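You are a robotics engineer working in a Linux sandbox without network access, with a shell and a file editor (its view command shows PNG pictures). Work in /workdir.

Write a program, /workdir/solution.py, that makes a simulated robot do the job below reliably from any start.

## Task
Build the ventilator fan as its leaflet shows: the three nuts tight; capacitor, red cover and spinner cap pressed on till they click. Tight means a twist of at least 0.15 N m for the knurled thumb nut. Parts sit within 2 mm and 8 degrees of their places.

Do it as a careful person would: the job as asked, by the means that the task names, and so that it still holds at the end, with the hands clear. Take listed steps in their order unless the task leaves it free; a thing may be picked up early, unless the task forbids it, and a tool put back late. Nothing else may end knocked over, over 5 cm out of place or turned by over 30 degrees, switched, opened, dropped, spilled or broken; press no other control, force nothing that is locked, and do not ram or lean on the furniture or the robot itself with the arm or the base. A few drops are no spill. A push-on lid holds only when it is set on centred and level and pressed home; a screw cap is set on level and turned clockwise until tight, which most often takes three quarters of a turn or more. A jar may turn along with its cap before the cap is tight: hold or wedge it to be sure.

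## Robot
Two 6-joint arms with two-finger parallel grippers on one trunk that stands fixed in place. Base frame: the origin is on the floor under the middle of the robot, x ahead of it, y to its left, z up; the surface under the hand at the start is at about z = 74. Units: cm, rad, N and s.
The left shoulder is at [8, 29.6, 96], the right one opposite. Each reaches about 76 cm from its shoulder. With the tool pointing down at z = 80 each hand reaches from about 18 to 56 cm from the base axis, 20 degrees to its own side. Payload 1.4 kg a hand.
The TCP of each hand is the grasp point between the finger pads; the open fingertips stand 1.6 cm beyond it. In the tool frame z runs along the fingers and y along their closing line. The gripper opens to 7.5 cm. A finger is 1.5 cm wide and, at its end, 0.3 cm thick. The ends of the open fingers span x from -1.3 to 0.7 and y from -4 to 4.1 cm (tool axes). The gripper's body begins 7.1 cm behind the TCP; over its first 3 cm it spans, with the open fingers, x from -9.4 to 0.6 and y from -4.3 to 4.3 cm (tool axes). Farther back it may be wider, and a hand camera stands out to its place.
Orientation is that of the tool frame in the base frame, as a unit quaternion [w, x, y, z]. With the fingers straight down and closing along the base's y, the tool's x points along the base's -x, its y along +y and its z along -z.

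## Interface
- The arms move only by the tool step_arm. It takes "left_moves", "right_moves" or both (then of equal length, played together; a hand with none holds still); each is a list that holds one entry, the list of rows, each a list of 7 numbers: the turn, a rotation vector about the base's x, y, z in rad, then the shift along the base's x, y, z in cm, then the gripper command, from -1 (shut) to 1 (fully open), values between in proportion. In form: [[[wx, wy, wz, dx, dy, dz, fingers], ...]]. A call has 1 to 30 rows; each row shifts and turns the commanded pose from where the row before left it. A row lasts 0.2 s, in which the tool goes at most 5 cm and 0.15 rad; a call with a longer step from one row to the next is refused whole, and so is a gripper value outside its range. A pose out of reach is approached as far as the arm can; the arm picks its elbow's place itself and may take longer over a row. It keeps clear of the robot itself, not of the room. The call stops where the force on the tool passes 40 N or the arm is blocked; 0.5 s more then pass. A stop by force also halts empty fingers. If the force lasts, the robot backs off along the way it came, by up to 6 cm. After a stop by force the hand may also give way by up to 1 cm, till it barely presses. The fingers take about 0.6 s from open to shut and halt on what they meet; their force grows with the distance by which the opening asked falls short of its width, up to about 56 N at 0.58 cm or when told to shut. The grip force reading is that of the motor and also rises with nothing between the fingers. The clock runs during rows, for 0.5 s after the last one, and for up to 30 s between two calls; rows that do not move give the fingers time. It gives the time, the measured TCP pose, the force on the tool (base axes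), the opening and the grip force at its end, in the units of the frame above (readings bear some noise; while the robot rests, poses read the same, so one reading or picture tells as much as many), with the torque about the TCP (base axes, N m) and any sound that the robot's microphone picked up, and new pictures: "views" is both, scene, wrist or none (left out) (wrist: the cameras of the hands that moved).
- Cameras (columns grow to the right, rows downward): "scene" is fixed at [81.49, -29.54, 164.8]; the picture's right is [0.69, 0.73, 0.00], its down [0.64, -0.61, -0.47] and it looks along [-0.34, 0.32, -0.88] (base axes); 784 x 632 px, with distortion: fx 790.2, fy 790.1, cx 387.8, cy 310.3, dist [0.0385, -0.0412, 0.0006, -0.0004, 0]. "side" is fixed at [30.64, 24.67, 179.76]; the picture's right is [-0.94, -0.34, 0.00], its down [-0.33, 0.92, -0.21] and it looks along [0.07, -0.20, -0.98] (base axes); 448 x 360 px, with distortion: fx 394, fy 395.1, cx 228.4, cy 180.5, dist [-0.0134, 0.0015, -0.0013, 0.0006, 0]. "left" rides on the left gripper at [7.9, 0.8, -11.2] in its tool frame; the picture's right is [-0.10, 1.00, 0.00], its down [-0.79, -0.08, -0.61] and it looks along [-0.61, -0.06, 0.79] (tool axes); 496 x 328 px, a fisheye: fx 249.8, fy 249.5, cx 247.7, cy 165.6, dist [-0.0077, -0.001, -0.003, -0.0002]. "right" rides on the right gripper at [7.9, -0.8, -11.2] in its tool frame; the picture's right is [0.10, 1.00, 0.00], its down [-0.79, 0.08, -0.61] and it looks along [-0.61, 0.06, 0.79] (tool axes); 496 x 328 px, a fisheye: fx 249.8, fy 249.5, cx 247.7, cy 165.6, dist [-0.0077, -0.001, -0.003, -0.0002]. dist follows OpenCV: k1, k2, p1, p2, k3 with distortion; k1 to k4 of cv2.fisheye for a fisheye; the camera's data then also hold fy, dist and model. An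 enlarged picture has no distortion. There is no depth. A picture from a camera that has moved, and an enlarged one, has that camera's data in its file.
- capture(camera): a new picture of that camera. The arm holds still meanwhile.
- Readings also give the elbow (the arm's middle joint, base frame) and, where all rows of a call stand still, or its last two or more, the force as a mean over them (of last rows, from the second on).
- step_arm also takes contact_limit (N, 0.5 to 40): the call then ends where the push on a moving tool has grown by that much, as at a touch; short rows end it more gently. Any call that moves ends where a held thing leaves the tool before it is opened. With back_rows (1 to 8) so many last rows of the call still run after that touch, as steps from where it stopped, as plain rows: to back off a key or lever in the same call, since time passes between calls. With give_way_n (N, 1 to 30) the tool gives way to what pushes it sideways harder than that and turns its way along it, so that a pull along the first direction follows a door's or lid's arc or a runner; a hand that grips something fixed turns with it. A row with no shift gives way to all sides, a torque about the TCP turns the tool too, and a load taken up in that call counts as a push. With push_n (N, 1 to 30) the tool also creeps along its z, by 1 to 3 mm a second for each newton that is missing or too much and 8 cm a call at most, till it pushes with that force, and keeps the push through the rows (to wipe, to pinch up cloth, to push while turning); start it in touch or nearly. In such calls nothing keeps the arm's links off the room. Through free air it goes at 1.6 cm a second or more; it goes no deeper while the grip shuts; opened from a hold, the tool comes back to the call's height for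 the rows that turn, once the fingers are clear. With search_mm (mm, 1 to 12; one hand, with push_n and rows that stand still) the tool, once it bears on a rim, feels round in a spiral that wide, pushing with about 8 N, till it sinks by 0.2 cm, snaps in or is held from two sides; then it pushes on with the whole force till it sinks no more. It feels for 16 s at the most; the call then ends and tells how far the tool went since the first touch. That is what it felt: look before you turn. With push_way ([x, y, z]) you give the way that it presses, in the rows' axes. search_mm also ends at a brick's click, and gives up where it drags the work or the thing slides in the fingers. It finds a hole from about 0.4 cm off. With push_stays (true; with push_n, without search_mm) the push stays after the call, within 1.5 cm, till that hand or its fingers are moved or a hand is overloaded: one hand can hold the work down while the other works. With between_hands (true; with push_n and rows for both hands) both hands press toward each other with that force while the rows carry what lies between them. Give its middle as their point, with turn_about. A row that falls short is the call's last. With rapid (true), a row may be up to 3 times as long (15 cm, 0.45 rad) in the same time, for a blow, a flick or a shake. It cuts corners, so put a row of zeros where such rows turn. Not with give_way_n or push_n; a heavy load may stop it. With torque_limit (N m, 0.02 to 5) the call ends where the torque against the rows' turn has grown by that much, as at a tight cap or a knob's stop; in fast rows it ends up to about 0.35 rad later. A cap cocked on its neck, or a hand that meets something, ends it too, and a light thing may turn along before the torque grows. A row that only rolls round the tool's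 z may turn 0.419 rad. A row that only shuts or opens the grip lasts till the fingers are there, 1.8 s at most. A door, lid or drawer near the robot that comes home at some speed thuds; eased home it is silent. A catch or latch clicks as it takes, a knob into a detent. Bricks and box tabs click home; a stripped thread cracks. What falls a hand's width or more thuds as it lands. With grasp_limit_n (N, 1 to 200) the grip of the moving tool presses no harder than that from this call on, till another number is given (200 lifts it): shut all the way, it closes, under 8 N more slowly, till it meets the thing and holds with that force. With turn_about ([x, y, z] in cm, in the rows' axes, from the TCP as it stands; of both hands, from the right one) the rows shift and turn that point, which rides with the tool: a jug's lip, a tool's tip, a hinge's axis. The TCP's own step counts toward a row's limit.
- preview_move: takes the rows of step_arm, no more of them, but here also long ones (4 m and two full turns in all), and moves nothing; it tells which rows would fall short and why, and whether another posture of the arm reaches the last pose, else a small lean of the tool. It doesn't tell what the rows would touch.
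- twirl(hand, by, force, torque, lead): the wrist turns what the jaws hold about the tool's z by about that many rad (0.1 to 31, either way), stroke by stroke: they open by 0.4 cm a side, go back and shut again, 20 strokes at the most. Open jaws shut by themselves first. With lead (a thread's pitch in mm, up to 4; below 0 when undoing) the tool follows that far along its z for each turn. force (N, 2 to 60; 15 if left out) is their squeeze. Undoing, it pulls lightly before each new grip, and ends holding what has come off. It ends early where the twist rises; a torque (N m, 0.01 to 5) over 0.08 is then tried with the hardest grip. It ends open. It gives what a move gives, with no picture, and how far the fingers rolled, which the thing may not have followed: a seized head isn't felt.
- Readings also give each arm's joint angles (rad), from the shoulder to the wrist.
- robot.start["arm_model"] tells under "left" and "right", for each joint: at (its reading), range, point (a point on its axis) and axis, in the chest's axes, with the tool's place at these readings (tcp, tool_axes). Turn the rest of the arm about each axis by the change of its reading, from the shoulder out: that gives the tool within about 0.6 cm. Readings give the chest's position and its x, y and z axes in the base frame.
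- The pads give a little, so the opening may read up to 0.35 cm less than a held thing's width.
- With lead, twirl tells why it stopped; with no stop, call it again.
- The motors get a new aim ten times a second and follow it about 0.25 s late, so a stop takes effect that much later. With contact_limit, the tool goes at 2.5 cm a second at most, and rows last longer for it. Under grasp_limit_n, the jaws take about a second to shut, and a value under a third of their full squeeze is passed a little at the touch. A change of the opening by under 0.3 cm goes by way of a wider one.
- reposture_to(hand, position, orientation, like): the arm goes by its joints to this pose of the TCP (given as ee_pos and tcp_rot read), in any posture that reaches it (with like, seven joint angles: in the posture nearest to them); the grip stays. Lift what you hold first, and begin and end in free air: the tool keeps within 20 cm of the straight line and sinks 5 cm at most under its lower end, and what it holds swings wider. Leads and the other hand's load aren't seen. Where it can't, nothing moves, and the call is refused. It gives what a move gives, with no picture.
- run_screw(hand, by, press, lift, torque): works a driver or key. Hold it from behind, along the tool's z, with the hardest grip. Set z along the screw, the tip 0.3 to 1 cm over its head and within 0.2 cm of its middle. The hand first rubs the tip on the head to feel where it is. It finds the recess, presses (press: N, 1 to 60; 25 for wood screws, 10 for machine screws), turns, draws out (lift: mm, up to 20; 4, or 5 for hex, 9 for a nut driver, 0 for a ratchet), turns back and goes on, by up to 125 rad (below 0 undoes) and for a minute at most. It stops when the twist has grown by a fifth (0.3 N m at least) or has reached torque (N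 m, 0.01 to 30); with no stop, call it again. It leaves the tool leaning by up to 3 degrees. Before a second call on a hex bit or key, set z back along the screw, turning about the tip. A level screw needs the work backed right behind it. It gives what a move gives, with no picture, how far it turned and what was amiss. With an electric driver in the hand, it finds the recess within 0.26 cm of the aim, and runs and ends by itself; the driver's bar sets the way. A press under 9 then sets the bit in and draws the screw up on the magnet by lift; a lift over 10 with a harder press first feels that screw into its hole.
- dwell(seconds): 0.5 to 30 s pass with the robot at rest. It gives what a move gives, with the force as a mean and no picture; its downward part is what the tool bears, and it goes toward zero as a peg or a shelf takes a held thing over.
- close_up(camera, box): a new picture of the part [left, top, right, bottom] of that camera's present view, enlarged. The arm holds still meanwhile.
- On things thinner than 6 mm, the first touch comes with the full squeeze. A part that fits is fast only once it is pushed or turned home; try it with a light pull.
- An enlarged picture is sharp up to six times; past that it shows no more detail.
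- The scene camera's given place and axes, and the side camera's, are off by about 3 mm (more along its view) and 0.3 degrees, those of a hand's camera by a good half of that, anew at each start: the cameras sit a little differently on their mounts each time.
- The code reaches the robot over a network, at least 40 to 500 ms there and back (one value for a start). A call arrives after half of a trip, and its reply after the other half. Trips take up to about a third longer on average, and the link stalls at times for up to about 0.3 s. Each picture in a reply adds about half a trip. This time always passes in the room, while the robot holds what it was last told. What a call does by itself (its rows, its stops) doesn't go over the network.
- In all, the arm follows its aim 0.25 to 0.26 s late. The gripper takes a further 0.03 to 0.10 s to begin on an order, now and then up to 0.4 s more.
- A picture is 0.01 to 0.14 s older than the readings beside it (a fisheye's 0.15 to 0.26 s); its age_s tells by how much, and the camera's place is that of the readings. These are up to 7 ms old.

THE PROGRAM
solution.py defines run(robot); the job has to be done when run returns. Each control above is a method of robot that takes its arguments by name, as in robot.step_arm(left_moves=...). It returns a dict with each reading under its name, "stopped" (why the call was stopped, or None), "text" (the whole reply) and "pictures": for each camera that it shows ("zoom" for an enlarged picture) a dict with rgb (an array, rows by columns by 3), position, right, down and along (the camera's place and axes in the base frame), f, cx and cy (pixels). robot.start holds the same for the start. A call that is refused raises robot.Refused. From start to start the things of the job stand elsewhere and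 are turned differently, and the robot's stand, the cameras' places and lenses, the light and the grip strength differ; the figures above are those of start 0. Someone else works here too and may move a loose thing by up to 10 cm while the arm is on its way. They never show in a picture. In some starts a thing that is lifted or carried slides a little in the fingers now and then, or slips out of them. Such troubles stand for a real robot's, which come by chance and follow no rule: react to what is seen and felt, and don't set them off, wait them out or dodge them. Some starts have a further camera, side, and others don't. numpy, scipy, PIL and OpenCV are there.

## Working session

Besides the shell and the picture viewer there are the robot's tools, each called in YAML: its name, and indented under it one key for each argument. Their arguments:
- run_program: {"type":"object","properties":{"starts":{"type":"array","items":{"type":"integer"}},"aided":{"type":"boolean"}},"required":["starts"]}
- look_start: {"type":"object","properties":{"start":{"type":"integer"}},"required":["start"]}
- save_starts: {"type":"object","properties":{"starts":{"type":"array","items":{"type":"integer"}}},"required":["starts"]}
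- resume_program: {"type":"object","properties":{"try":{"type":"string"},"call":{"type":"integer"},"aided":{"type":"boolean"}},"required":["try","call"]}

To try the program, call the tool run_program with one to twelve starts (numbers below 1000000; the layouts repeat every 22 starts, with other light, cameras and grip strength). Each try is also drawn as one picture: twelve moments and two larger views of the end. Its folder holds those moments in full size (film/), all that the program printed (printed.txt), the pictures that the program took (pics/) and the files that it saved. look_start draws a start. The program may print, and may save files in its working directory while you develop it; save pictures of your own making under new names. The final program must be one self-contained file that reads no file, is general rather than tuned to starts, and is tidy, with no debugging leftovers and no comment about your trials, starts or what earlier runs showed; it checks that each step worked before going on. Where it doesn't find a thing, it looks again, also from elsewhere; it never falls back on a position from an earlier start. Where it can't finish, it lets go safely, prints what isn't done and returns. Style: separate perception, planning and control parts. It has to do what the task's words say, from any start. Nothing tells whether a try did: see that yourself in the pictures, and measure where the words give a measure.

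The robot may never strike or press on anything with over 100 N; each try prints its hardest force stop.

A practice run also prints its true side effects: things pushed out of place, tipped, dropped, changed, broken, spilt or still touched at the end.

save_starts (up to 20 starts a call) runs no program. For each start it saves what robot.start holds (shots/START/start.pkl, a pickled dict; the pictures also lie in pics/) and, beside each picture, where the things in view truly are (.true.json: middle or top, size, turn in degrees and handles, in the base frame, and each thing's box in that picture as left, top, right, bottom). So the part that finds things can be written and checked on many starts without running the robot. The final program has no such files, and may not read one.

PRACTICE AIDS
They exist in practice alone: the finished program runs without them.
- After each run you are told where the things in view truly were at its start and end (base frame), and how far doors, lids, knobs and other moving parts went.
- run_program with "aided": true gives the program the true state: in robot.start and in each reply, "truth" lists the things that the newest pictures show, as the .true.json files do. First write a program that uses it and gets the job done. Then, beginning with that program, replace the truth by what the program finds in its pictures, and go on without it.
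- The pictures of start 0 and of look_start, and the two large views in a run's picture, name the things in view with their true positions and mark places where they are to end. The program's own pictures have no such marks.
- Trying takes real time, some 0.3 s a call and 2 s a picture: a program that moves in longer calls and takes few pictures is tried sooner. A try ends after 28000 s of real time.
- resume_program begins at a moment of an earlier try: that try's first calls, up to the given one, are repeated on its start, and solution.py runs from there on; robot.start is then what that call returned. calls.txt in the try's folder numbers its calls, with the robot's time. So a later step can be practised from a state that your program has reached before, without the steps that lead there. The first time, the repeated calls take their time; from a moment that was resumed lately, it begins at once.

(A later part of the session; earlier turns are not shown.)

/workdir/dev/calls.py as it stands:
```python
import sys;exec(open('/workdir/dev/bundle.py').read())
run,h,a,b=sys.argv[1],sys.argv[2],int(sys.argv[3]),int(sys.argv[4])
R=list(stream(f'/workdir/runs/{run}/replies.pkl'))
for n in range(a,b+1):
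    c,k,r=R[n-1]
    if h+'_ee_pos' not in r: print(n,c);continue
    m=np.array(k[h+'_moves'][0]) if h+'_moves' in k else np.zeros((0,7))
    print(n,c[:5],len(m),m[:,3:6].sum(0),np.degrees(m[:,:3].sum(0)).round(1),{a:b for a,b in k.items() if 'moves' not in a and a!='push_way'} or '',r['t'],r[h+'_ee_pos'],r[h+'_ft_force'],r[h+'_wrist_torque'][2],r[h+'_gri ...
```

```bash
cd /workdir; sed -n '/set_in . step:nut/,$p' runs/011_start66/trace.txt | cut -c1-200 | head -120
```

```text
186 240 set_in L step:nut
186 240  choose_place L step:nut -> [ 0.   -4.8   5.77] 0.00
188 246  line_up L step:nut [ 0.   -4.8   5.77] 0.93 [0. 0. 0.]
189 246   fit nut s0.29 sh0.84 d [ 0.01  0.01 -0.03] [-0. -0. -0.] chi0
190 246   fit frame s0.41 sh0.54 d [ 0.26 -0.36 -0.04] [0.  0.  0.4] chi3
196 251   settle [31.37 -0.3  83.2 ] 0.07 0.15 5 -> [-0.25  0.    0.17 -0.   -0.   -0.01]
196 251 span 2.9670597283903604
196 251  height_over L [ 0.   -4.8   5.77] -> 1.06
197 252  height_over L [ 0.   -4.8   5.77] -> 0.79
197 252 lower L step:nut [ 0.   -4.8   5.77] 0.68 [0. 0. 0.] -> True
198 252 fit nut s0.32 sh0.83 d [ 0.02  0.02 -0.03] [ 0.  -0.1  0. ] chi0
198 252 height_over L [ 0.   -4.8   5.77] -> 0.76
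199 256 stroke 0 grip 56.1 56.0 2.07 err [-0.07  0.   -0.04 -0.   -0.   -0.01] T [0.22, -0.14, 0.12] F [3.3, -6.2, 1.3]
201 260 back [ 0.07  0.09  0.43 -0.   -0.01  0.  ]
202 260 fit frame s0.44 sh0.49 d [ 0.13  0.17 -0.02] [-0.  -0.   0.4] chi1
203 260 fit nut s0.30 sh1.00 d [-0.02  0.01 -0.18] [-0.1 -0.2 -0. ] chi1
203 260 TRUE nut [31.4, 0.0, 81.0] [80.3, 81.7] 140.0 tilt 0
203 260 TRUE frame [36.2, 0.0, 77.3] [74.0, 80.6] -90.0 tilt 0
203 260 nut height 0.5900976824027708
206 263 settle [31.47 -0.2  82.58] 0.15 0.12 2 -> [-0.08  0.01  0.07  0.    0.    0.  ]
208 267 stroke 1 grip 15.5 14.7 2.1 err [-0.01  0.18 -0.29  0.01 -0.02 -0.01] T [-0.04, -0.03, 0.06] F [-0.3, 0.6, 0.3]
210 271 back [ 0.16 -0.01  0.09 -0.    0.    0.  ]
212 275 stroke 2 grip 14.6 14.9 2.1 err [-0.02  0.11 -0.23  0.   -0.02 -0.01] T [0.1, 0.12, 0.1] F [5.7, -8.6, 1.8]
214 279 back [ 0.06  0.14  0.03 -0.01  0.    0.01]
216 284 stroke 3 grip 15.0 15.5 2.11 err [ 0.04  0.1  -0.07  0.   -0.02 -0.01] T [0.0, -0.12, 0.09] F [3.2, -4.8, -0.2]
218 288 back [ 0.1   0.12 -0.01 -0.    0.    0.01]
219 288 fit frame s0.42 sh0.50 d [ 0.09 -0.09  0.02] [ 0. -0. -0.] chi0
220 288 fit nut s0.26 sh1.00 d [-0.    0.02 -0.12] [-0.3  0.2 -0. ] chi0
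220 288 TRUE nut [31.4, 0.0, 80.9] [80.2, 81.6] -6.0 tilt 0
220 288 TRUE frame [36.2, 0.0, 77.3] [74.0, 80.6] -90.0 tilt 0
220 288 nut height 0.45226378300324654
222 290 settle [31.55 -0.28 82.46] 0.15 0.12 2 -> [ 0.13 -0.02 -0.02 -0.    0.    0.  ]
224 294 stroke 4 grip 15.0 15.7 2.13 err [-0.    0.04 -0.11 -0.01 -0.03 -0.01] T [-0.01, -0.12, 0.08] F [0.7, -1.6, 1.7]
226 298 back [-0.02  0.21  0.05 -0.    0.   -0.  ]
228 303 stroke 5 grip 15.0 14.7 2.09 err [ 0.07  0.1   0.06 -0.   -0.02 -0.01] T [0.11, -0.01, 0.11] F [3.8, -6.9, 0.5]
230 307 back [-0.13  0.05  0.08 -0.    0.   -0.  ]
232 311 stroke 6 grip 15.0 14.6 2.11 err [ 0.13  0.15  0.03  0.   -0.02 -0.01] T [0.12, 0.16, 0.11] F [4.7, -8.5, -0.4]
234 315 back [ 0.05  0.27  0.09 -0.    0.    0.01]
235 315 fit frame s0.42 sh0.51 d [ 0.01 -0.01  0.03] [-0.  -0.   0.7] chi1
236 315 fit nut s0.33 sh1.00 d [ 0.03 -0.01 -0.29] [-1.   1.2 -0. ] chi2
236 315 TRUE nut [31.4, -0.1, 80.8] [80.1, 81.5] -150.0 tilt 0
236 315 TRUE frame [36.2, 0.0, 77.3] [74.0, 80.6] -90.0 tilt 0
236 315 nut height 0.1463970480536716
237 317 settle [31.56 -0.34 82.17] 0.15 0.12 2 -> [ 0.05  0.1   0.05 -0.    0.01  0.  ]
239 321 stroke 7 grip 15.4 15.3 2.1 err [ 0.03  0.    0.04 -0.   -0.03 -0.01] T [-0.04, -0.17, 0.11] F [-2.6, 2.4, 2.1]
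241 325 back [-0.08  0.08  0.17 -0.    0.    0.  ]
243 329 stroke 8 grip 15.0 14.8 2.12 err [ 0.02  0.03  0.15 -0.   -0.03 -0.02] T [-0.07, -0.22, 0.12] F [-2.9, 3.4, 1.2]
245 334 back [-0.03  0.09  0.18 -0.01 -0.   -0.  ]
247 338 stroke 9 grip 15.1 15.2 2.11 err [ 0.07  0.05  0.14 -0.01 -0.03 -0.01] T [-0.09, -0.29, 0.08] F [-4.2, 5.1, -0.4]
249 342 back [-0.1   0.16  0.03 -0.    0.01 -0.  ]
250 342 fit frame s0.43 sh0.50 d [-0.06  0.04  0.02] [-0.  -0.  -0.1] chi0
251 342 fit nut s0.27 sh1.00 d [ 0.03 -0.03  0.02] [ 0.7  0.3 -0. ] chi1
251 342 TRUE nut [31.4, -0.1, 80.7] [80.0, 81.4] 64.0 tilt 0
251 342 TRUE frame [36.2, -0.1, 77.3] [74.0, 80.6] -90.0 tilt 0
251 342 nut height 0.15043461496203747
253 344 settle [31.51 -0.3  82.19] 0.15 0.12 2 -> [-0.03  0.08  0.06 -0.    0.   -0.01]
255 348 stroke 10 grip 14.8 15.5 2.09 err [-0.02  0.09  0.02 -0.   -0.02 -0.01] T [-0.05, -0.12, 0.11] F [1.2, -2.8, 0.5]
257 352 back [-0.05  0.15  0.02  0.   -0.   -0.  ]
259 356 stroke 11 grip 15.2 15.2 2.08 err [-0.01  0.2  -0.07 -0.   -0.02 -0.  ] T [-0.09, -0.12, 0.13] F [2.5, -4.9, 1.0]
261 360 back [ 0.09  0.12 -0.1   0.   -0.    0.  ]
263 364 stroke 12 grip 15.4 14.8 2.14 err [-0.07  0.1  -0.16  0.01 -0.02 -0.01] T [0.07, 0.09, 0.09] F [4.5, -6.6, 1.0]
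265 368 back [-0.08  0.06  0.07 -0.    0.   -0.  ]
266 368 fit frame s0.43 sh0.50 d [ 0.12 -0.    0.01] [ 0.  -0.   0.5] chi1
267 368 fit nut s0.31 sh1.00 d [ 0.01 -0.03 -0.13] [ 1.2 -0.7 -0. ] chi1
267 368 TRUE nut [31.4, -0.1, 80.5] [79.8, 81.2] -83.0 tilt 0
267 368 TRUE frame [36.2, -0.1, 77.3] [74.0, 80.6] -90.0 tilt 0
267 368 nut height 0.016711882147603774
268 369 settle [31.62 -0.34 82.06] 0.15 0.12 2 -> [-0.02  0.02  0.03  0.    0.    0.  ]
270 374 stroke 13 grip 15.6 15.5 2.1 err [-0.03  0.07 -0.12  0.01 -0.03 -0.02] T [0.19, -0.04, 0.18] F [5.2, -8.8, 0.2]
272 378 back [ 0.07  0.15 -0.05  0.    0.    0.01]
274 382 !! step_arm stopped in row 5 (left hand): the held thing left the tool; the commanded pose is now the measured one
274 382 stroke 14 grip 15.7 4.2 2.07 err [-0.48  0.49 -0.24  0.03 -0.02 -1.67] T [-0.08, -0.06, -0.07] F [-1.4, 2.1, -0.3]
276 385 back [ 0.19 -0.07  0.17 -0.   -0.02  0.01]
277 385 fit frame s0.43 sh0.50 d [-0.12 -0.09 -0.02] [ 0.   0.  -0.4] chi1
278 385 fit nut s0.34 sh1.00 d [ 0.   -0.    0.03] [-0.3 -0.3  0. ] chi0
278 385 TRUE nut [31.5, -0.1, 80.5] [79.8, 81.2] 163.0 tilt 0
278 385 TRUE frame [36.3, -0.1, 77.3] [74.0, 80.6] -90.0 tilt 0
278 385 nut height 0.06172955867469909
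281 388 settle [31.51 -0.39 82.09] 0.15 0.12 2 -> [ 0.19 -0.19  0.14 -0.01 -0.    0.  ]
283 395 !! step_arm stopped in row 20 (left hand): the held thing left the tool; the commanded pose is now the measured one
283 395 stroke 15 grip 15.5 7.2 2.12 err [-0.26  0.32 -0.09  0.02 -0.01 -1.48] T [-0.08, 0.04, 0.0] F [0.2, -0.2, -0.1]
285 398 back [ 0.15  0.03  0.22 -0.01 -0.01 -0.  ]
286 398 fit frame s0.42 sh0.50 d [-0.02  0.06 -0.02] [ 0.   0.  -0.1] chi0
287 398 fit nut s0.30 sh1.00 d [-0.01  0.02  0.01] [-0.4 -0.3  0. ] chi0
287 398 TRUE nut [31.5, 0.0, 80.5] [79.8, 81.2] 162.0 tilt 0
287 398 TRUE frame [36.3, 0.0, 77.3] [74.0, 80.6] -90.0 tilt 0
287 398 nut height 0.09145623277134973
290 401 settle [31.48 -0.33 82.1 ] 0.15 0.12 2 -> [ 0.   -0.06  0.09 -0.   -0.01 -0.01]
293 416 stroke 16 grip 15.0 14.5 2.09 err [ 0.   -0.07 -0.07  0.   -0.01 -0.01] T [-0.01, -0.08, 0.14] F [-1.8, 1.8, 1.0]
295 420 back [ 0.02 -0.04  0.03 -0.   -0.   -0.  ]
298 434 stroke 17 grip 11.3 12.1 2.09 err [-0.06 -0.02 -0.07  0.   -0.01 -0.02] T [0.0, 0.2, 0.08] F [3.5, -3.2, 1.8]
300 438 back [ 0.08 -0.19  0.03  0.   -0.    0.  ]
302 446 !! step_arm stopped in row 21 (left hand): the held thing left the tool; the commanded pose is now the measured one
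302 446 stroke 18 grip 14.3 0.2 1.98 err [-0.66  0.79 -0.12  0.05 -0.02 -1.5 ] T [0.01, 0.11, -0.1] F [5.3, -6.1, -0.2]
304 449 back [ 0.17 -0.18  0.2   0.   -0.02  0.  ]
305 449 fit frame s0.43 sh0.49 d [0.06 0.01 0.02] [ 0.  -0.  -0.1] chi0
306 449 fit nut s0.33 sh1.00 d [-0.02  0.05  0.02] [-0.6 -0.3  0. ] chi1
306 449 TRUE nut [31.5, 0.0, 80.5] [79.8, 81.2] 156.0 tilt 0
306 449 TRUE frame [36.3, 0.0, 77.3] [74.0, 80.6] -90.0 tilt 0
306 449 nut height 0.09838881356435536
309 453 settle [31.54 -0.31 82.12] 0.15 0.12 2 -> [-0.05 -0.1   0.04  0.   -0.   -0.  ]
309 453 let_go L
312 455  fit frame s0.42 sh0.49 d [-0.06 -0.07 -0.02] [ 0.   0.  -0.8] chi1
313 455  fit nut s0.36 sh1.00 d [-0.02  0.04 -0.15] [-0.7  2.1  0. ] chi1
313 455 misfit L step:nut [ 0.   -4.8   5.77] -> -0.15 0.04
313 455 TRUE nut [31.5, 0.0, 80.5] [79.8, 81.2] 156.0 tilt 0
314 455 fetch step:nut
314 455  take L nut[55.5 19.2 75.2] [0.] 
316 460   fit nut s0.29 sh1.00 d [-0.02 -0.12 -0.09] [-0.  0. -0.] chi0
318 462   settle [55.46 19.07 78.94] 0.15 0.30 2 -> [ 0.05 -0.02 -0.   -0.   -0.   -0.  ]
321 465   settle [55.46 19.07 77.24] 0.09 0.09 -> [ 0.04 -0.03 -0.   -0.   -0.   -0.  ]
324 468   fit nut s0.35 sh0.66 d [0.07 0.19 0.09] [-1.7  0.7  0. ] chi3
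324 468 set_in L step:nut
324 468  choose_place L step:nut -> [4.16 2.4  5.77] 0.00
326 473  line_up L step:nut [4.16 2.4  5.77] 0.93 [0. 0. 0.]
327 473   fit nut s0.38 sh0.66 d [ 0.02  0.01 -0.03] [-0.2  0.2 -0. ] chi0
328 473   fit frame s0.43 sh0.50 d [-0.06  0.   -0.02] [ 0.  -0.  -0.1] chi0
331 476   settle [38.48 -4.54 83.05] 0.07 0.15 5 -> [ 0.02 -0.04 -0.11 -0.    0.   -0.  ]
331 476 span 2.9670597283903604
331 476  height_over L [4.16 2.4  5.77] -> 1.34
```

```bash
cd /workdir; sed -n '/set_in . step:nut/,$p' runs/011_start44/trace.txt | cut -c1-170 | grep -v "back \[" | head -110
```

```text
162 243 set_in L step:nut
162 243  choose_place L step:nut -> [ 0.   -4.8   5.77] 0.00
164 250  line_up L step:nut [ 0.   -4.8   5.77] 0.93 [0. 0. 0.]
165 250   fit nut s0.29 sh0.82 d [ 0.01 -0.02 -0.01] [-0.3  0.3 -0. ] chi0
166 250   fit frame s0.47 sh0.54 d [ 0.38 -0.24 -0.01] [-0.1 -0.   0.3] chi3
170 255   settle [31.55 -0.22 83.12] 0.07 0.15 5 -> [-0.02  0.06  0.02  0.    0.    0.  ]
170 255 span 2.9670597283903604
170 255  height_over L [ 0.   -4.8   5.77] -> 1.21
171 257  height_over L [ 0.   -4.8   5.77] -> 0.86
171 257 lower L step:nut [ 0.   -4.8   5.77] 0.68 [0. 0. 0.] -> True
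172 257 fit nut s0.30 sh0.82 d [ 0.02  0.01 -0.02] [ 0.1 -0.1  0. ] chi0
172 257 height_over L [ 0.   -4.8   5.77] -> 0.84
173 261 stroke 0 grip 56.2 55.8 2.1 err [-0.26  0.26 -0.39  0.    0.01 -0.01] T [-0.05, -0.02, 0.09] F [2.1, -1.6, 2.7]
176 265 fit frame s0.49 sh0.50 d [0.03 0.03 0.02] [-0.  -0.   0.2] chi0
177 265 fit nut s0.04 sh1.00 d [0.   0.01 0.27] [-0.2  0.1  0. ] chi1
177 265 TRUE nut [30.2, -0.9, 75.6] [74.1, 77.2] -14.0 tilt 44
177 265 TRUE frame [36.5, 0.0, 77.3] [74.0, 80.6] -90.0 tilt 0
177 265 nut height 0.8315990599376448
179 268 settle [31.56 -0.21 82.75] 0.15 0.12 2 -> [-0.13  0.04  0.06  0.    0.   -0.  ]
181 273 stroke 1 grip 0.0 0.0 1.98 err [-0.12 -0.22  0.15 -0.01 -0.01 -0.01] T [0.07, 0.01, 0.05] F [3.5, -4.0, -0.2]
185 283 stroke 2 grip 0.0 0.1 1.99 err [-0.31 -0.05  0.   -0.01 -0.   -0.01] T [0.0, -0.03, 0.03] F [3.3, -4.5, 0.0]
189 292 stroke 3 grip 0.1 0.0 1.96 err [-0.3   0.05  0.11 -0.01 -0.   -0.01] T [0.01, 0.14, 0.08] F [6.3, -8.3, -1.5]
192 296 fit frame s0.49 sh0.51 d [ 0.07  0.01 -0.  ] [-0. -0.  0.] chi0
193 296 fit nut s0.04 sh1.00 d [0.01 0.   0.29] [-0.1  0.1 -0. ] chi1
193 296 TRUE nut [30.2, -0.9, 75.6] [74.1, 77.2] -14.0 tilt 44
193 296 TRUE frame [36.5, 0.0, 77.3] [74.0, 80.6] -90.0 tilt 0
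193 296 nut height 0.8358881426494946
196 300 settle [31.62 -0.2  82.75] 0.15 0.12 2 -> [-0.04 -0.05 -0.   -0.   -0.   -0.  ]
198 305 stroke 4 grip 0.1 0.0 1.97 err [-0.19 -0.24  0.04 -0.01 -0.01 -0.01] T [0.07, 0.03, 0.07] F [3.4, -4.6, -0.4]
202 314 stroke 5 grip 0.1 0.2 1.97 err [-0.31 -0.08 -0.05 -0.01 -0.   -0.01] T [0.03, -0.09, 0.09] F [3.0, -2.8, -3.9]
206 323 stroke 6 grip 0.0 0.1 1.97 err [-0.28  0.02  0.05 -0.01 -0.   -0.01] T [-0.05, 0.07, 0.05] F [2.9, -3.5, -0.1]
209 326 fit frame s0.49 sh0.51 d [-0.03  0.01  0.01] [-0.  -0.   0.1] chi0
210 326 fit nut s0.05 sh1.00 d [0.   0.   0.06] [-0.1 -0.   0. ] chi0
210 326 TRUE nut [30.2, -0.9, 75.6] [74.1, 77.2] -14.0 tilt 44
210 326 TRUE frame [36.5, 0.0, 77.3] [74.0, 80.6] -90.0 tilt 0
210 326 nut height 0.8266526222070496
211 329 settle [31.59 -0.2  82.75] 0.15 0.12 2 -> [-0.09  0.08  0.01  0.   -0.    0.  ]
213 334 stroke 7 grip 0.0 0.0 1.98 err [-0.26 -0.02  0.03 -0.01 -0.01 -0.01] T [0.15, -0.01, 0.1] F [5.8, -8.2, -2.5]
217 343 stroke 8 grip 0.0 0.0 1.98 err [-0.3   0.02 -0.06 -0.01 -0.   -0.01] T [0.0, 0.11, 0.09] F [1.6, -2.6, 0.1]
221 352 stroke 9 grip 0.0 0.0 1.97 err [-0.29  0.05  0.02 -0.01 -0.01 -0.  ] T [0.0, 0.05, 0.08] F [5.2, -7.1, -1.2]
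224 356 fit frame s0.50 sh0.50 d [0.02 0.01 0.01] [-0.  -0.  -0.1] chi0
225 356 fit nut s0.05 sh1.00 d [-0.02 -0.   -0.34] [ 0.1 -0.4  0. ] chi1
225 356 TRUE nut [30.2, -0.9, 75.6] [74.1, 77.2] -14.0 tilt 44
225 356 TRUE frame [36.5, 0.0, 77.3] [74.0, 80.6] -90.0 tilt 0
225 356 nut height 0.8197327295758043
227 360 settle [31.61 -0.18 82.75] 0.15 0.12 2 -> [ 0.01  0.02  0.03  0.   -0.   -0.  ]
229 364 stroke 10 grip 0.0 0.0 1.98 err [-0.42 -0.19 -0.11 -0.01 -0.01 -0.01] T [-0.03, -0.16, 0.08] F [-0.1, -0.8, -3.0]
233 372 stroke 11 grip 0.0 0.0 2.0 err [-0.36 -0.25 -0.09 -0.01 -0.01 -0.01] T [-0.09, -0.03, 0.1] F [-1.6, 3.0, -1.3]
237 381 stroke 12 grip 0.1 0.1 2.0 err [-0.36 -0.11 -0.11 -0.01 -0.01 -0.01] T [0.06, 0.01, 0.08] F [6.0, -7.5, -2.5]
240 385 fit frame s0.49 sh0.50 d [-0.02 -0.03 -0.01] [-0. -0. -0.] chi0
241 385 fit nut s0.06 sh1.00 d [-0.    0.01  0.01] [-0.1  0.  -0. ] chi0
241 385 TRUE nut [30.2, -0.9, 75.6] [74.1, 77.2] -14.0 tilt 44
241 385 TRUE frame [36.5, 0.0, 77.3] [74.0, 80.6] -90.0 tilt 0
241 385 nut height 0.826316765745986
242 388 settle [31.59 -0.2  82.75] 0.15 0.12 2 -> [-0.03 -0.02 -0.07 -0.   -0.    0.  ]
244 393 stroke 13 grip 0.1 0.1 1.99 err [-0.25 -0.02 -0.18 -0.01 -0.01 -0.  ] T [0.0, -0.07, 0.07] F [4.0, -6.2, -1.7]
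248 402 stroke 14 grip 0.1 0.2 1.98 err [-0.38 -0.02 -0.17 -0.01 -0.01 -0.01] T [0.02, 0.06, 0.09] F [3.5, -5.1, -0.1]
252 411 stroke 15 grip 0.1 0.1 1.98 err [-0.35 -0.13 -0.14 -0.02 -0.01 -0.01] T [-0.05, -0.04, 0.07] F [-3.0, 4.3, -1.0]
255 415 fit frame s0.49 sh0.50 d [ 0.01  0.01 -0.  ] [-0. -0. -0.] chi0
256 415 fit nut s0.05 sh1.00 d [-0.01 -0.01 -0.34] [ 0.3 -0.2  0. ] chi1
256 415 TRUE nut [30.2, -0.9, 75.6] [74.1, 77.2] -14.0 tilt 44
256 415 TRUE frame [36.5, 0.0, 77.3] [74.0, 80.6] -90.0 tilt 0
256 415 nut height 0.829712494314208
258 418 settle [31.6  -0.19 82.75] 0.15 0.12 2 -> [-0.02  0.09 -0.04  0.   -0.   -0.  ]
260 423 stroke 16 grip 0.1 0.0 1.97 err [-0.39 -0.04 -0.   -0.01 -0.01 -0.01] T [-0.01, -0.06, 0.02] F [1.9, -2.7, -0.1]
264 432 stroke 17 grip 0.0 0.0 1.96 err [-0.3  -0.1  -0.08 -0.   -0.01 -0.01] T [0.11, 0.04, 0.11] F [2.9, -3.3, -0.5]
268 441 stroke 18 grip 0.1 0.1 1.99 err [-0.36 -0.16 -0.12 -0.   -0.01 -0.01] T [0.05, 0.08, 0.04] F [5.8, -8.1, -0.7]
271 445 fit frame s0.49 sh0.51 d [-0.01 -0.    0.01] [-0. -0. -0.] chi0
272 445 fit nut s0.05 sh1.00 d [-0.    0.   -0.03] [ 0. -0.  0.] chi0
272 445 TRUE nut [30.2, -0.9, 75.6] [74.1, 77.2] -14.0 tilt 44
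272 445 TRUE frame [36.5, 0.0, 77.3] [74.0, 80.6] -90.0 tilt 0
272 445 nut height 0.8220323757182371
274 448 settle [31.59 -0.19 82.75] 0.15 0.12 2 -> [ 0.08 -0.03  0.   -0.   -0.    0.  ]
276 454 stroke 19 grip 0.1 0.1 1.98 err [-0.18 -0.28  0.06 -0.01 -0.01 -0.01] T [-0.06, -0.07, 0.05] F [-1.5, 2.9, -2.0]
280 462 stroke 20 grip 0.0 0.1 1.97 err [-0.19 -0.05 -0.02 -0.   -0.   -0.01] T [0.08, 0.15, 0.1] F [6.4, -7.3, -1.0]
284 472 stroke 21 grip 0.1 0.0 1.99 err [-0.32 -0.14 -0.13 -0.01 -0.01 -0.01] T [0.12, 0.09, 0.07] F [6.7, -8.6, -1.9]
287 476 fit frame s0.50 sh0.50 d [-0.01 -0.02 -0.01] [-0. -0. -0.] chi0
288 476 fit nut s0.06 sh1.00 d [ 0.    0.   -0.01] [ 0.1  0.1 -0. ] chi0
288 476 TRUE nut [30.2, -0.9, 75.6] [74.1, 77.2] -14.0 tilt 44
288 476 TRUE frame [36.5, 0.0, 77.3] [74.0, 80.6] -90.0 tilt 0
288 476 nut height 0.8267571753227827
289 478 settle [31.58 -0.2  82.75] 0.15 0.12 2 -> [-0.05 -0.01  0.05  0.    0.   -0.  ]
291 482 stroke 22 grip 0.0 0.1 1.96 err [-0.39 -0.21  0.02 -0.01 -0.01 -0.01] T [0.02, -0.06, 0.07] F [3.5, -4.3, -0.6]
295 491 stroke 23 grip 0.0 0.2 1.98 err [-0.24 -0.21 -0.06 -0.01 -0.01 -0.01] T [-0.15, -0.07, 0.08] F [-4.0, 6.1, -0.1]
299 500 stroke 24 grip 0.1 0.0 1.97 err [-0.27  0.02 -0.06 -0.01 -0.01 -0.01] T [-0.02, -0.06, 0.08] F [0.8, -2.5, -0.3]
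302 504 fit frame s0.50 sh0.50 d [-0.    0.03 -0.01] [-0. -0.  0.] chi0
303 504 fit nut s0.06 sh1.00 d [0.   0.   0.01] [ 0.1  0.1 -0. ] chi0
303 504 TRUE nut [30.2, -0.9, 75.6] [74.1, 77.2] -14.0 tilt 44
303 504 TRUE frame [36.5, 0.0, 77.3] [74.0, 80.6] -90.0 tilt 0
303 504 nut height 0.8368511602533744
304 506 settle [31.58 -0.17 82.75] 0.15 0.12 2 -> [-0.03  0.08 -0.04  0.   -0.    0.  ]
306 511 stroke 25 grip 0.0 0.0 1.98 err [-0.2  -0.05 -0.02 -0.01 -0.01 -0.01] T [0.02, 0.1, 0.09] F [6.9, -8.7, -0.3]
310 520 stroke 26 grip 0.1 0.1 1.99 err [-0.31 -0.03 -0.05 -0.01 -0.01 -0.01] T [0.13, -0.02, 0.08] F [4.8, -6.2, -0.3]
314 528 stroke 27 grip 0.0 0.0 1.96 err [-0.21 -0.04 -0.06 -0.01 -0.01 -0.  ] T [0.07, 0.12, 0.12] F [5.4, -7.1, -1.2]
317 532 fit frame s0.50 sh0.50 d [ 0.02 -0.    0.01] [-0. -0.  0.] chi0
318 532 fit nut s0.06 sh1.00 d [-0.    0.01  0.01] [-0.1  0.   0. ] chi0
318 532 TRUE nut [30.2, -0.9, 75.6] [74.1, 77.2] -14.0 tilt 44
318 532 TRUE frame [36.5, 0.0, 77.3] [74.0, 80.6] -90.0 tilt 0
318 532 nut height 0.831352232423427
319 534 settle [31.6  -0.17 82.75] 0.15 0.12 2 -> [-0.06  0.04 -0.07  0.    0.    0.  ]
321 539 stroke 28 grip 0.0 0.1 1.98 err [-0.31 -0.14 -0.05 -0.01 -0.01 -0.01] T [-0.02, -0.17, 0.02] F [-4.3, 3.1, -0.7]
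325 548 stroke 29 grip 0.1 0.1 1.97 err [-0.45 -0.13 -0.17 -0.01 -0.01 -0.02] T [-0.05, -0.04, 0.11] F [-3.2, 2.6, -0.7]
329 557 stroke 30 grip 0.0 0.0 1.99 err [-0.19 -0.03 -0.03 -0.01 -0.01 -0.01] T [-0.11, -0.04, 0.07] F [-4.3, 5.8, -0.3]
332 561 fit frame s0.50 sh0.51 d [ 0.02 -0.    0.  ] [-0. -0. -0.] chi0
333 561 fit nut s0.05 sh1.00 d [ 0.   -0.   -0.03] [ 0.1  0.  -0. ] chi0
333 561 TRUE nut [30.2, -0.9, 75.6] [74.1, 77.2] -14.0 tilt 44
333 561 TRUE frame [36.5, 0.0, 77.3] [74.0, 80.6] -90.0 tilt 0
333 561 nut height 0.8314272932828004
335 564 settle [31.61 -0.18 82.75] 0.15 0.12 2 -> [ 0.06  0.03  0.02 -0.    0.   -0.  ]
337 569 stroke 31 grip 0.2 0.1 1.98 err [-0.26 -0.15 -0.04 -0.01 -0.01 -0.01] T [-0.02, -0.03, 0.09] F [1.1, -2.1, -1.3]
```

```bash
cd /workdir; sed -n '/set_in . step:nut/,$p' runs/011_start66/trace.txt | cut -c1-170 | sed -n '121,260p' | grep -v "back \[\|fit frame\|fit nut\|settle"; echo; echo 44; sed -n '/set_in . step:nut/,$p' runs/011_start44/trace.txt | cut -c1-170 | grep -v "back \[\|fit frame\|fit nut\|settle\|grip 0\.\|TRUE frame" | uniq -f2 | sed -n '8,200p' | grep -v "tilt 44\|height 0.8[23]" | head -80
```

```text
332 478  height_over L [4.16 2.4  5.77] -> 0.67
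332 478 lower L step:nut [4.16 2.4  5.77] 0.68 [0. 0. 0.] -> True
333 478 height_over L [4.16 2.4  5.77] -> 0.66
334 482 stroke 0 grip 56.4 55.4 2.03 err [ 0.09  0.12  0.   -0.   -0.   -0.01] T [0.05, 0.08, -0.01] F [8.6, -10.2, 0.5]
338 485 TRUE nut [38.7, -4.2, 81.0] [80.3, 81.7] 2.0 tilt 0
338 485 TRUE frame [36.3, 0.0, 77.3] [74.0, 80.6] -90.0 tilt 0
338 485 nut height 0.563055807974493
343 492 stroke 1 grip 9.9 9.3 2.15 err [-0.05  0.07 -0.31 -0.   -0.02 -0.01] T [0.18, 0.04, 0.11] F [8.3, -10.2, 1.2]
347 500 stroke 2 grip 10.9 10.1 2.11 err [-0.01 -0.02 -0.35 -0.01 -0.02 -0.02] T [0.07, 0.03, 0.09] F [5.0, -6.6, 1.3]
351 509 stroke 3 grip 16.1 15.7 2.12 err [-0.03 -0.09 -0.08 -0.01 -0.02 -0.02] T [0.02, -0.14, 0.11] F [4.5, -4.5, 0.6]
355 512 TRUE nut [38.7, -4.2, 80.9] [80.2, 81.6] -139.0 tilt 0
355 512 TRUE frame [36.3, 0.0, 77.3] [74.0, 80.6] -90.0 tilt 0
355 512 nut height 0.4427457017476115
360 520 stroke 4 grip 15.0 15.4 2.09 err [-0.15 -0.03 -0.47 -0.   -0.02 -0.01] T [0.12, 0.03, 0.08] F [8.1, -11.3, 0.6]
364 528 stroke 5 grip 15.9 15.3 2.1 err [-0.1   0.06  0.12 -0.   -0.03 -0.01] T [0.05, -0.15, 0.12] F [4.3, -7.2, 0.4]
368 536 stroke 6 grip 14.3 14.3 2.1 err [-0.14  0.02 -0.07  0.   -0.02 -0.01] T [0.08, 0.09, 0.13] F [8.7, -11.2, 0.4]
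372 540 TRUE nut [38.7, -4.2, 80.8] [80.1, 81.5] 76.0 tilt 0
372 540 TRUE frame [36.3, 0.0, 77.3] [74.0, 80.6] -90.0 tilt 0
372 540 nut height 0.395897824608312
375 545 stroke 7 grip 16.0 15.5 2.09 err [ 0.02 -0.02  0.02 -0.   -0.03 -0.01] T [0.07, -0.08, 0.13] F [4.0, -8.1, 0.8]
379 554 stroke 8 grip 14.5 15.1 2.1 err [ 0.08  0.2   0.05  0.   -0.02 -0.01] T [0.11, 0.11, 0.09] F [8.6, -11.1, 0.5]
383 562 stroke 9 grip 15.0 15.2 2.13 err [-0.03  0.02  0.11  0.   -0.03 -0.01] T [-0.09, -0.14, 0.1] F [3.7, -5.6, 0.0]
387 567 TRUE nut [38.7, -4.2, 80.6] [79.9, 81.3] -67.0 tilt 0
387 567 TRUE frame [36.3, -0.1, 77.3] [74.0, 80.6] -90.0 tilt 0
387 567 nut height 0.267930782506582
390 572 stroke 10 grip 14.3 15.4 2.12 err [-0.16 -0.04 -0.14 -0.   -0.02 -0.01] T [0.07, -0.13, 0.09] F [6.1, -7.7, 0.3]
394 580 stroke 11 grip 14.8 15.1 2.13 err [-0.04  0.02  0.1  -0.   -0.02 -0.01] T [-0.07, -0.25, 0.11] F [5.4, -7.2, 0.0]
398 588 stroke 12 grip 15.6 15.7 2.1 err [ 0.05  0.06  0.1   0.   -0.02 -0.01] T [-0.15, -0.04, 0.11] F [-3.1, 3.0, -1.0]
402 592 TRUE nut [38.7, -4.2, 80.5] [79.8, 81.2] 152.0 tilt 0
402 592 TRUE frame [36.3, -0.1, 77.3] [74.0, 80.6] -90.0 tilt 0
402 592 nut height 0.14818971348866228
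407 601 stroke 13 grip 14.9 16.4 2.14 err [ 0.06  0.05  0.   -0.   -0.03 -0.01] T [0.05, 0.14, 0.15] F [9.7, -10.5, -0.2]
411 611 stroke 14 grip 15.8 17.4 2.14 err [-0.13 -0.15 -0.3  -0.01 -0.02 -0.02] T [-0.18, -0.04, 0.2] F [3.3, -4.3, -0.1]
415 619 !! step_arm stopped in row 8 (left hand): the held thing left the tool; the commanded pose is now the measured one
415 619 stroke 15 grip 10.6 0.0 2.28 err [-0.3   1.55 -0.2   0.06 -0.03 -1.18] T [0.03, 0.04, 0.08] F [9.9, -11.7, 0.1]
419 622 TRUE nut [38.7, -4.3, 80.5] [79.8, 81.2] 49.0 tilt 0
419 622 TRUE frame [36.3, -0.1, 77.3] [74.0, 80.6] -90.0 tilt 0
419 622 nut height 0.11363124464379837
425 640 stroke 16 grip 9.6 14.3 2.11 err [ 0.14  0.19 -0.14 -0.   -0.02 -0.03] T [-0.14, -0.02, 0.12] F [2.5, -2.5, 0.2]
430 657 !! step_arm stopped in row 5 (left hand): the held thing left the tool; the commanded pose is now the measured one
430 657 stroke 17 grip 15.4 4.4 2.05 err [ 0.5   1.02  0.07  0.02 -0.02 -0.35] T [-0.02, 0.11, -0.04] F [-0.6, 2.1, -0.2]
434 660 TRUE nut [38.7, -4.3, 80.5] [79.8, 81.2] 45.0 tilt 0
434 660 TRUE frame [36.3, -0.1, 77.3] [74.0, 80.6] -90.0 tilt 0
434 660 nut height -0.3860130835552269
440 677 stroke 18 grip 16.7 16.1 2.14 err [-0.62 -0.36 -0.13 -0.02  0.03 -0.02] T [-0.01, -0.08, 0.1] F [8.5, -8.6, -0.2]
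444 681 TRUE nut [38.7, -4.3, 80.5] [79.8, 81.2] 6.0 tilt 0
444 681 TRUE frame [36.3, -0.1, 77.3] [74.0, 80.6] -90.0 tilt 0
444 681 nut height -0.46689345730268883
447 684 let_go L
451 687 misfit L step:nut [4.16 2.4  5.77] -> -0.49 0.01
451 687 TRUE nut [38.0, -4.8, 80.5] [79.8, 81.2] 3.0 tilt 0
452 687 fetch step:nut
452 687  bring_near nut[69.1 20.6 74. ]
452 687   take L nut[69.1 20.6 74. ] [-0.35 -0.26 -0.17 -0.09  0.    0.09  0.17  0.26  0.35  0.44  0.52  0.61  0.7   0.79  0.87  0.96] 
468 705   SETBACK no free spot

44
172 257 height_over L [ 0.   -4.8   5.77] -> 0.84
173 261 stroke 0 grip 56.2 55.8 2.1 err [-0.26  0.26 -0.39  0.    0.01 -0.01] T [-0.05, -0.02, 0.09] F [2.1, -1.6, 2.7]
225 356 nut height 0.8197327295758043
381 650 let_go L
385 654 misfit L step:nut [ 0.   -4.8   5.77] -> None
386 654 fetch step:nut
386 654  take L nut[55.5 19.2 75.2] [0.] 
397 669 set_in L step:nut
397 669  choose_place L step:nut -> [4.16 2.4  5.77] 0.00
399 675  line_up L step:nut [4.16 2.4  5.77] 0.93 [0. 0. 0.]
404 680 span 2.9670597283903604
404 680  height_over L [4.16 2.4  5.77] -> 1.29
405 681  height_over L [4.16 2.4  5.77] -> 0.76
405 681 lower L step:nut [4.16 2.4  5.77] 0.68 [0. 0. 0.] -> True
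406 681 height_over L [4.16 2.4  5.77] -> 0.75
407 685 stroke 0 grip 56.0 56.3 2.08 err [-0.41  0.16 -0.39  0.01  0.01 -0.01] T [0.03, 0.18, 0.06] F [8.7, -10.4, 1.2]
411 690 TRUE nut [40.6, -5.2, 75.4] [74.7, 76.1] 180.0 tilt 180
411 690 nut height 0.7228895706537486
428 721 TRUE nut [40.6, -5.2, 75.4] [74.7, 76.1] 180.0 tilt 180
428 721 nut height 0.7151949762430405
444 752 TRUE nut [40.6, -5.2, 75.4] [74.7, 76.1] 180.0 tilt 180
444 752 nut height 0.7166054098576069
459 781 TRUE nut [40.6, -5.2, 75.4] [74.7, 76.1] 180.0 tilt 180
459 781 nut height 0.7174461888796912
475 811 TRUE nut [40.6, -5.2, 75.4] [74.7, 76.1] 180.0 tilt 180
475 811 nut height 0.7296004803144882
492 843 TRUE nut [40.6, -5.2, 75.4] [74.7, 76.1] 180.0 tilt 180
492 843 nut height 0.7302775667245527
509 874 TRUE nut [40.6, -5.2, 75.4] [74.7, 76.1] 180.0 tilt 180
509 874 nut height 0.7320870291255659
525 904 TRUE nut [40.6, -5.2, 75.4] [74.7, 76.1] 180.0 tilt 180
525 904 nut height 0.731969516761751
540 933 TRUE nut [40.6, -5.2, 75.4] [74.7, 76.1] 180.0 tilt 180
540 933 nut height 0.7318378924212965
556 963 TRUE nut [40.6, -5.2, 75.4] [74.7, 76.1] 180.0 tilt 180
556 963 nut height 0.7285033947158439
573 995 TRUE nut [40.6, -5.2, 75.4] [74.7, 76.1] 180.0 tilt 180
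573 995 nut height 0.7344524994961574
588 1023 TRUE nut [40.6, -5.2, 75.4] [74.7, 76.1] 180.0 tilt 180
588 1023 nut height 0.730097941587303
604 1053 TRUE nut [40.6, -5.2, 75.4] [74.7, 76.1] 180.0 tilt 180
604 1053 nut height 0.7290097158488038
620 1083 TRUE nut [40.6, -5.2, 75.4] [74.7, 76.1] 180.0 tilt 180
620 1083 nut height 0.731112912858336
622 1086 let_go L
626 1089 misfit L step:nut [4.16 2.4  5.77] -> None
626 1089 TRUE nut [40.6, -5.2, 75.4] [74.7, 76.1] 180.0 tilt 180
627 1089 fetch step:nut
627 1089  bring_near nut[69.1 20.6 74. ]
627 1089   take L nut[69.1 20.6 74. ] [-0.35 -0.26 -0.17 -0.09  0.    0.09  0.17  0.26  0.35  0.44  0.52  0.61  0.7   0.79  0.87  0.96] 
639 1107   put_down L [28. 16. 74.]
645 1117    let_go L
648 1120  take L nut[28.1 16.  74. ] [0.] 
658 1134 set_in L step:nut
658 1134  choose_place L step:nut -> [-4.16  2.4   5.77] 0.00
660 1142  line_up L step:nut [-4.16  2.4   5.77] 0.93 [0. 0. 0.]
664 1145 span 2.9670597283903604
664 1145  height_over L [-4.16  2.4   5.77] -> 1.18
665 1146  height_over L [-4.16  2.4   5.77] -> 0.74
665 1146 lower L step:nut [-4.16  2.4   5.77] 0.68 [0. 0. 0.] -> True
666 1146 height_over L [-4.16  2.4   5.77] -> 0.73
667 1151 stroke 0 grip 56.1 56.1 2.04 err [-0.05  0.14 -0.04  0.01 -0.01 -0.01] T [-0.06, -0.22, 0.11] F [-0.5, -0.3, 1.4]
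671 1155 TRUE nut [38.9, 4.2, 81.0] [80.3, 81.7] -100.0 tilt 0
671 1155 nut height 0.5217812554981833
676 1164 stroke 1 grip 8.8 8.9 2.1 err [-0.02  0.1  -0.06  0.01 -0.02 -0.01] T [0.0, -0.13, 0.09] F [-3.7, 2.0, -0.4]
680 1172 stroke 2 grip 15.4 15.2 2.1 err [-0.04  0.12 -0.27  0.   -0.01 -0.01] T [0.07, 0.01, 0.08] F [4.7, -5.0, 2.0]
684 1181 stroke 3 grip 14.7 14.1 2.09 err [-0.09  0.09  0.07  0.   -0.02 -0.01] T [0.02, -0.08, 0.13] F [0.2, -2.5, 0.0]
688 1185 TRUE nut [38.9, 4.2, 80.9] [80.2, 81.6] 115.0 tilt 0
688 1185 nut height 0.44430369783744084
691 1193 stroke 4 grip 14.3 15.0 2.09 err [-0.1   0.11 -0.03  0.01 -0.02 -0.01] T [0.21, 0.01, 0.14] F [7.8, -7.2, 0.4]
695 1202 stroke 5 grip 13.7 14.4 2.07 err [ 0.01  0.12  0.11 -0.   -0.02 -0.01] T [-0.07, -0.09, 0.08] F [-2.2, 0.7, -0.2]
699 1210 stroke 6 grip 14.3 15.4 2.12 err [-0.09  0.08  0.1   0.01 -0.02 -0.01] T [0.22, 0.02, 0.08] F [7.0, -7.8, -0.1]
703 1215 TRUE nut [38.9, 4.2, 80.7] [80.0, 81.4] -35.0 tilt 0
703 1215 nut height 0.3481460004486081
706 1221 stroke 7 grip 15.1 14.4 2.12 err [-0.03  0.12 -0.06  0.   -0.02 -0.01] T [0.01, -0.16, 0.1] F [-1.9, -0.7, 1.3]
710 1230 stroke 8 grip 14.2 14.4 2.11 err [-0.09  0.13  0.06  0.   -0.02 -0.01] T [0.07, 0.13, 0.07] F [6.3, -6.9, 0.0]
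714 1239 stroke 9 grip 15.5 15.3 2.12 err [-0.09  0.26  0.06  0.01 -0.02 -0.01] T [0.1, -0.03, 0.09] F [4.2, -5.4, -0.2]
718 1243 TRUE nut [38.9, 4.2, 80.6] [79.9, 81.3] 180.0 tilt 0
718 1243 nut height 0.26608439537142203
723 1252 stroke 10 grip 15.0 14.8 2.11 err [ 0.07  0.36 -0.03  0.01 -0.01  0.  ] T [0.07, 0.12, 0.09] F [6.3, -6.0, -0.6]
```

```bash
cd /workdir; export OPENBLAS_NUM_THREADS=1; python dev/calls.py 011_start66 left 262 310; cat runs/011_start66/printed.txt | tail -30
```

```text
262 step_ 1 [0. 0. 0.] [0. 0. 0.]  360.9 [31.25, -0.82, 82.52] [1.5, -1.2, 0.9] 0.01 2.14 
263 step_ 10 [-0.16  0.26 -0.18] [  -0.1   -6.2 -169.9] {'rapid': True, 'torque_limit': 0.15} 363.9 [31.23, -0.63, 82.41] [4.5, -6.6, 1.0] 0.09 2.14 
264 step_ 3 [0. 0. 0.] [0. 0. 0.]  365.4 [31.23, -0.61, 82.38] [-0.5, -0.9, 0.9] 0.06 3.03 
265 step_ 8 [ 0.16 -0.26  0.18] [  0.1   6.2 169.9] {'rapid': True} 367.6 [31.31, -0.84, 82.37] [1.3, -1.6, -5.2] -0.05 3.03 
266 close_up
267 close_up
268 step_ 2 [ 0.12 -0.04 -0.13] [0.  0.  0.5]  369.1 [31.45, -0.87, 82.31] [0.6, -1.3, -0.3] -0.02 3.03 
269 step_ 1 [0. 0. 0.] [0. 0. 0.]  370.1 [31.34, -0.76, 82.31] [1.1, -1.9, -0.7] -0.05 2.11 
270 step_ 10 [-0.16  0.26 -0.18] [  -0.1   -6.2 -169.9] {'rapid': True, 'torque_limit': 0.15} 374.5 [31.26, -0.63, 82.24] [5.2, -8.8, 0.2] 0.18 2.1 
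271 step_ 3 [0. 0. 0.] [0. 0. 0.]  375.9 [31.21, -0.67, 82.2] [0.2, -1.3, -0.4] 0.05 3.01 
272 step_ 8 [ 0.16 -0.26  0.18] [  0.1   6.2 169.9] {'rapid': True} 378.2 [31.37, -0.97, 82.38] [6.9, -5.9, -1.7] -0.1 3.01 
273 step_ 1 [0. 0. 0.] [0. 0. 0.]  379.4 [31.39, -0.78, 82.33] [0.7, -2.1, 0.4] 0.02 2.07 
274 step_ 10 [-0.16  0.26 -0.18] [  -0.1   -6.2 -169.9] {'rapid': True, 'torque_limit': 0.15} 381.8 [31.88, -1.13, 82.51] [-1.4, 2.1, -0.3] -0.07 2.07 stopped in row 5 (left hand): the held thing left the tool; the commanded pose is now the measured one
275 step_ 3 [0. 0. 0.] [0. 0. 0.]  383.1 [31.84, -1.18, 82.51] [0.2, -0.6, -0.6] 0.0 2.97 
276 step_ 4 [-0.44  0.31 -0.15] [ 1.   4.5 74.5] {'rapid': True} 384.6 [31.27, -0.73, 82.16] [3.7, -2.1, -0.9] -0.07 2.97 
277 close_up
278 close_up
279 step_ 2 [-0.12 -0.06  0.02] [ 0.  -0.  -0.4]  386.1 [31.1, -0.66, 82.1] [1.6, -1.1, -0.8] -0.03 2.97 
280 step_ 1 [ 0.12 -0.16  0.14] [-0.2 -0.8 -0.1]  386.9 [31.14, -0.71, 82.23] [1.5, -2.0, -0.5] -0.03 2.97 
281 step_ 1 [ 0.08 -0.12  0.08] [ 0.  -0.3 -0. ]  387.7 [31.18, -0.69, 82.21] [-0.2, 1.0, -1.6] -0.02 2.97 
282 step_ 1 [0. 0. 0.] [0. 0. 0.]  388.5 [31.24, -0.76, 82.23] [-2.0, 3.1, -0.2] 0.03 2.1 
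283 step_ 30 [-0.17  0.18 -0.18] [   0.    -4.8 -134.2] {'torque_limit': 0.28} 395.3 [31.52, -0.99, 82.31] [0.2, -0.2, -0.1] 0.0 2.12 stopped in row 20 (left hand): the held thing left the tool; the commanded pose is now the measured one
284 step_ 3 [0. 0. 0.] [0. 0. 0.]  396.7 [31.51, -1.0, 82.32] [0.0, -0.7, 0.0] -0.04 2.98 
285 step_ 4 [-0.19  0.14  0.03] [ 0.2  4.1 85.1] {'rapid': True} 398.1 [31.15, -0.86, 82.07] [5.0, -4.7, -1.9] -0.06 2.98 
286 close_up
287 close_up
288 step_ 2 [-0.03  0.06  0.01] [ 0.   0.  -0.1]  399.6 [31.07, -0.9, 82.19] [4.9, -6.1, -0.6] -0.07 2.98 
289 step_ 1 [0.14 0.09 0.08] [-0.1 -0.3 -0.2]  400.4 [31.29, -0.73, 82.2] [-0.2, -0.7, 0.8] 0.06 2.98 
290 step_ 1 [ 0.01 -0.05  0.09] [-0.1 -0.2 -0.3]  401.3 [31.28, -0.75, 82.25] [1.3, -1.2, -0.4] -0.01 2.98 
291 step_ 1 [0. 0. 0.] [0. 0. 0.]  402.5 [31.29, -0.71, 82.25] [1.9, -1.7, -0.5] -0.01 2.09 
292 step_ 30 [-0.17  0.18 -0.18] [   0.    -4.8 -134.2] {'torque_limit': 0.28} 413.5 [31.08, -0.56, 82.24] [3.2, -4.6, -0.2] 0.09 2.09 
293 step_ 8 [0.01 0.07 0.01] [ -0.1  -1.3 -35.7] {'torque_limit': 0.28} 416.5 [31.16, -0.52, 82.23] [-1.8, 1.8, 1.0] 0.14 2.09 
294 step_ 3 [0. 0. 0.] [0. 0. 0.]  417.9 [31.12, -0.44, 82.15] [1.5, -2.0, -0.4] 0.05 2.96 
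295 step_ 8 [ 0.16 -0.26  0.18] [  0.1   6.1 169.9] {'rapid': True} 420.2 [31.25, -0.81, 82.31] [7.4, -7.8, -2.6] -0.11 2.96 
296 step_ 1 [0. 0. 0.] [0. 0. 0.]  421.6 [31.3, -0.7, 82.31] [1.5, -1.4, -0.1] -0.05 2.09 
297 step_ 30 [-0.17  0.18 -0.18] [   0.    -4.8 -134.2] {'torque_limit': 0.28} 431.8 [31.06, -0.67, 82.22] [-3.6, 4.2, 1.5] 0.09 2.09 
298 step_ 8 [0.01 0.07 0.01] [ -0.1  -1.3 -35.7] {'torque_limit': 0.28} 434.1 [31.19, -0.51, 82.23] [3.5, -3.2, 1.8] 0.08 2.09 
299 step_ 3 [0. 0. 0.] [0. 0. 0.]  435.5 [31.16, -0.39, 82.17] [-0.1, -1.0, 0.2] 0.07 3.01 
300 step_ 8 [ 0.16 -0.26  0.18] [  0.1   6.1 169.9] {'rapid': True} 437.9 [31.21, -0.66, 82.31] [5.4, -7.1, -1.6] -0.05 3.01 
301 step_ 1 [0. 0. 0.] [0. 0. 0.]  438.9 [31.24, -0.74, 82.31] [1.3, -1.4, 0.2] 0.01 2.08 
302 step_ 30 [-0.17  0.18 -0.18] [   0.    -4.8 -134.2] {'torque_limit': 0.28} 446.0 [31.87, -1.41, 82.34] [5.3, -6.1, -0.2] -0.1 1.98 stopped in row 21 (left hand): the held thing left the tool; the commanded pose is now the measured one
303 step_ 3 [0. 0. 0.] [0. 0. 0.]  447.8 [31.92, -1.39, 82.29] [0.7, -0.8, 0.0] 0.0 3.0 
304 step_ 4 [-0.6   0.61 -0.03] [ 1.3  6.  83.8] {'rapid': True} 449.2 [31.16, -0.61, 82.11] [5.1, -4.3, 0.0] -0.1 3.0 
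305 close_up
306 close_up
307 step_ 2 [0.06 0.02 0.02] [ 0.  -0.  -0.1]  450.7 [31.11, -0.62, 82.08] [1.9, -2.3, -0.3] -0.06 3.0 
308 step_ 1 [ 0.17 -0.13  0.21] [ 0.  -0.7  0. ]  451.5 [31.21, -0.62, 82.17] [0.3, -0.6, -1.1] 0.0 3.0 
309 step_ 1 [ 0.08 -0.08  0.12] [-0.  -0.3  0.1]  452.6 [31.4, -0.71, 82.34] [1.0, -2.0, -1.3] -0.02 3.0 
310 step_ 3 [0. 0. 0.] [0. 0. 0.]  454.0 [31.43, -0.78, 82.35] [1.5, -1.3, -0.7] -0.05 4.6 
no free spot
```

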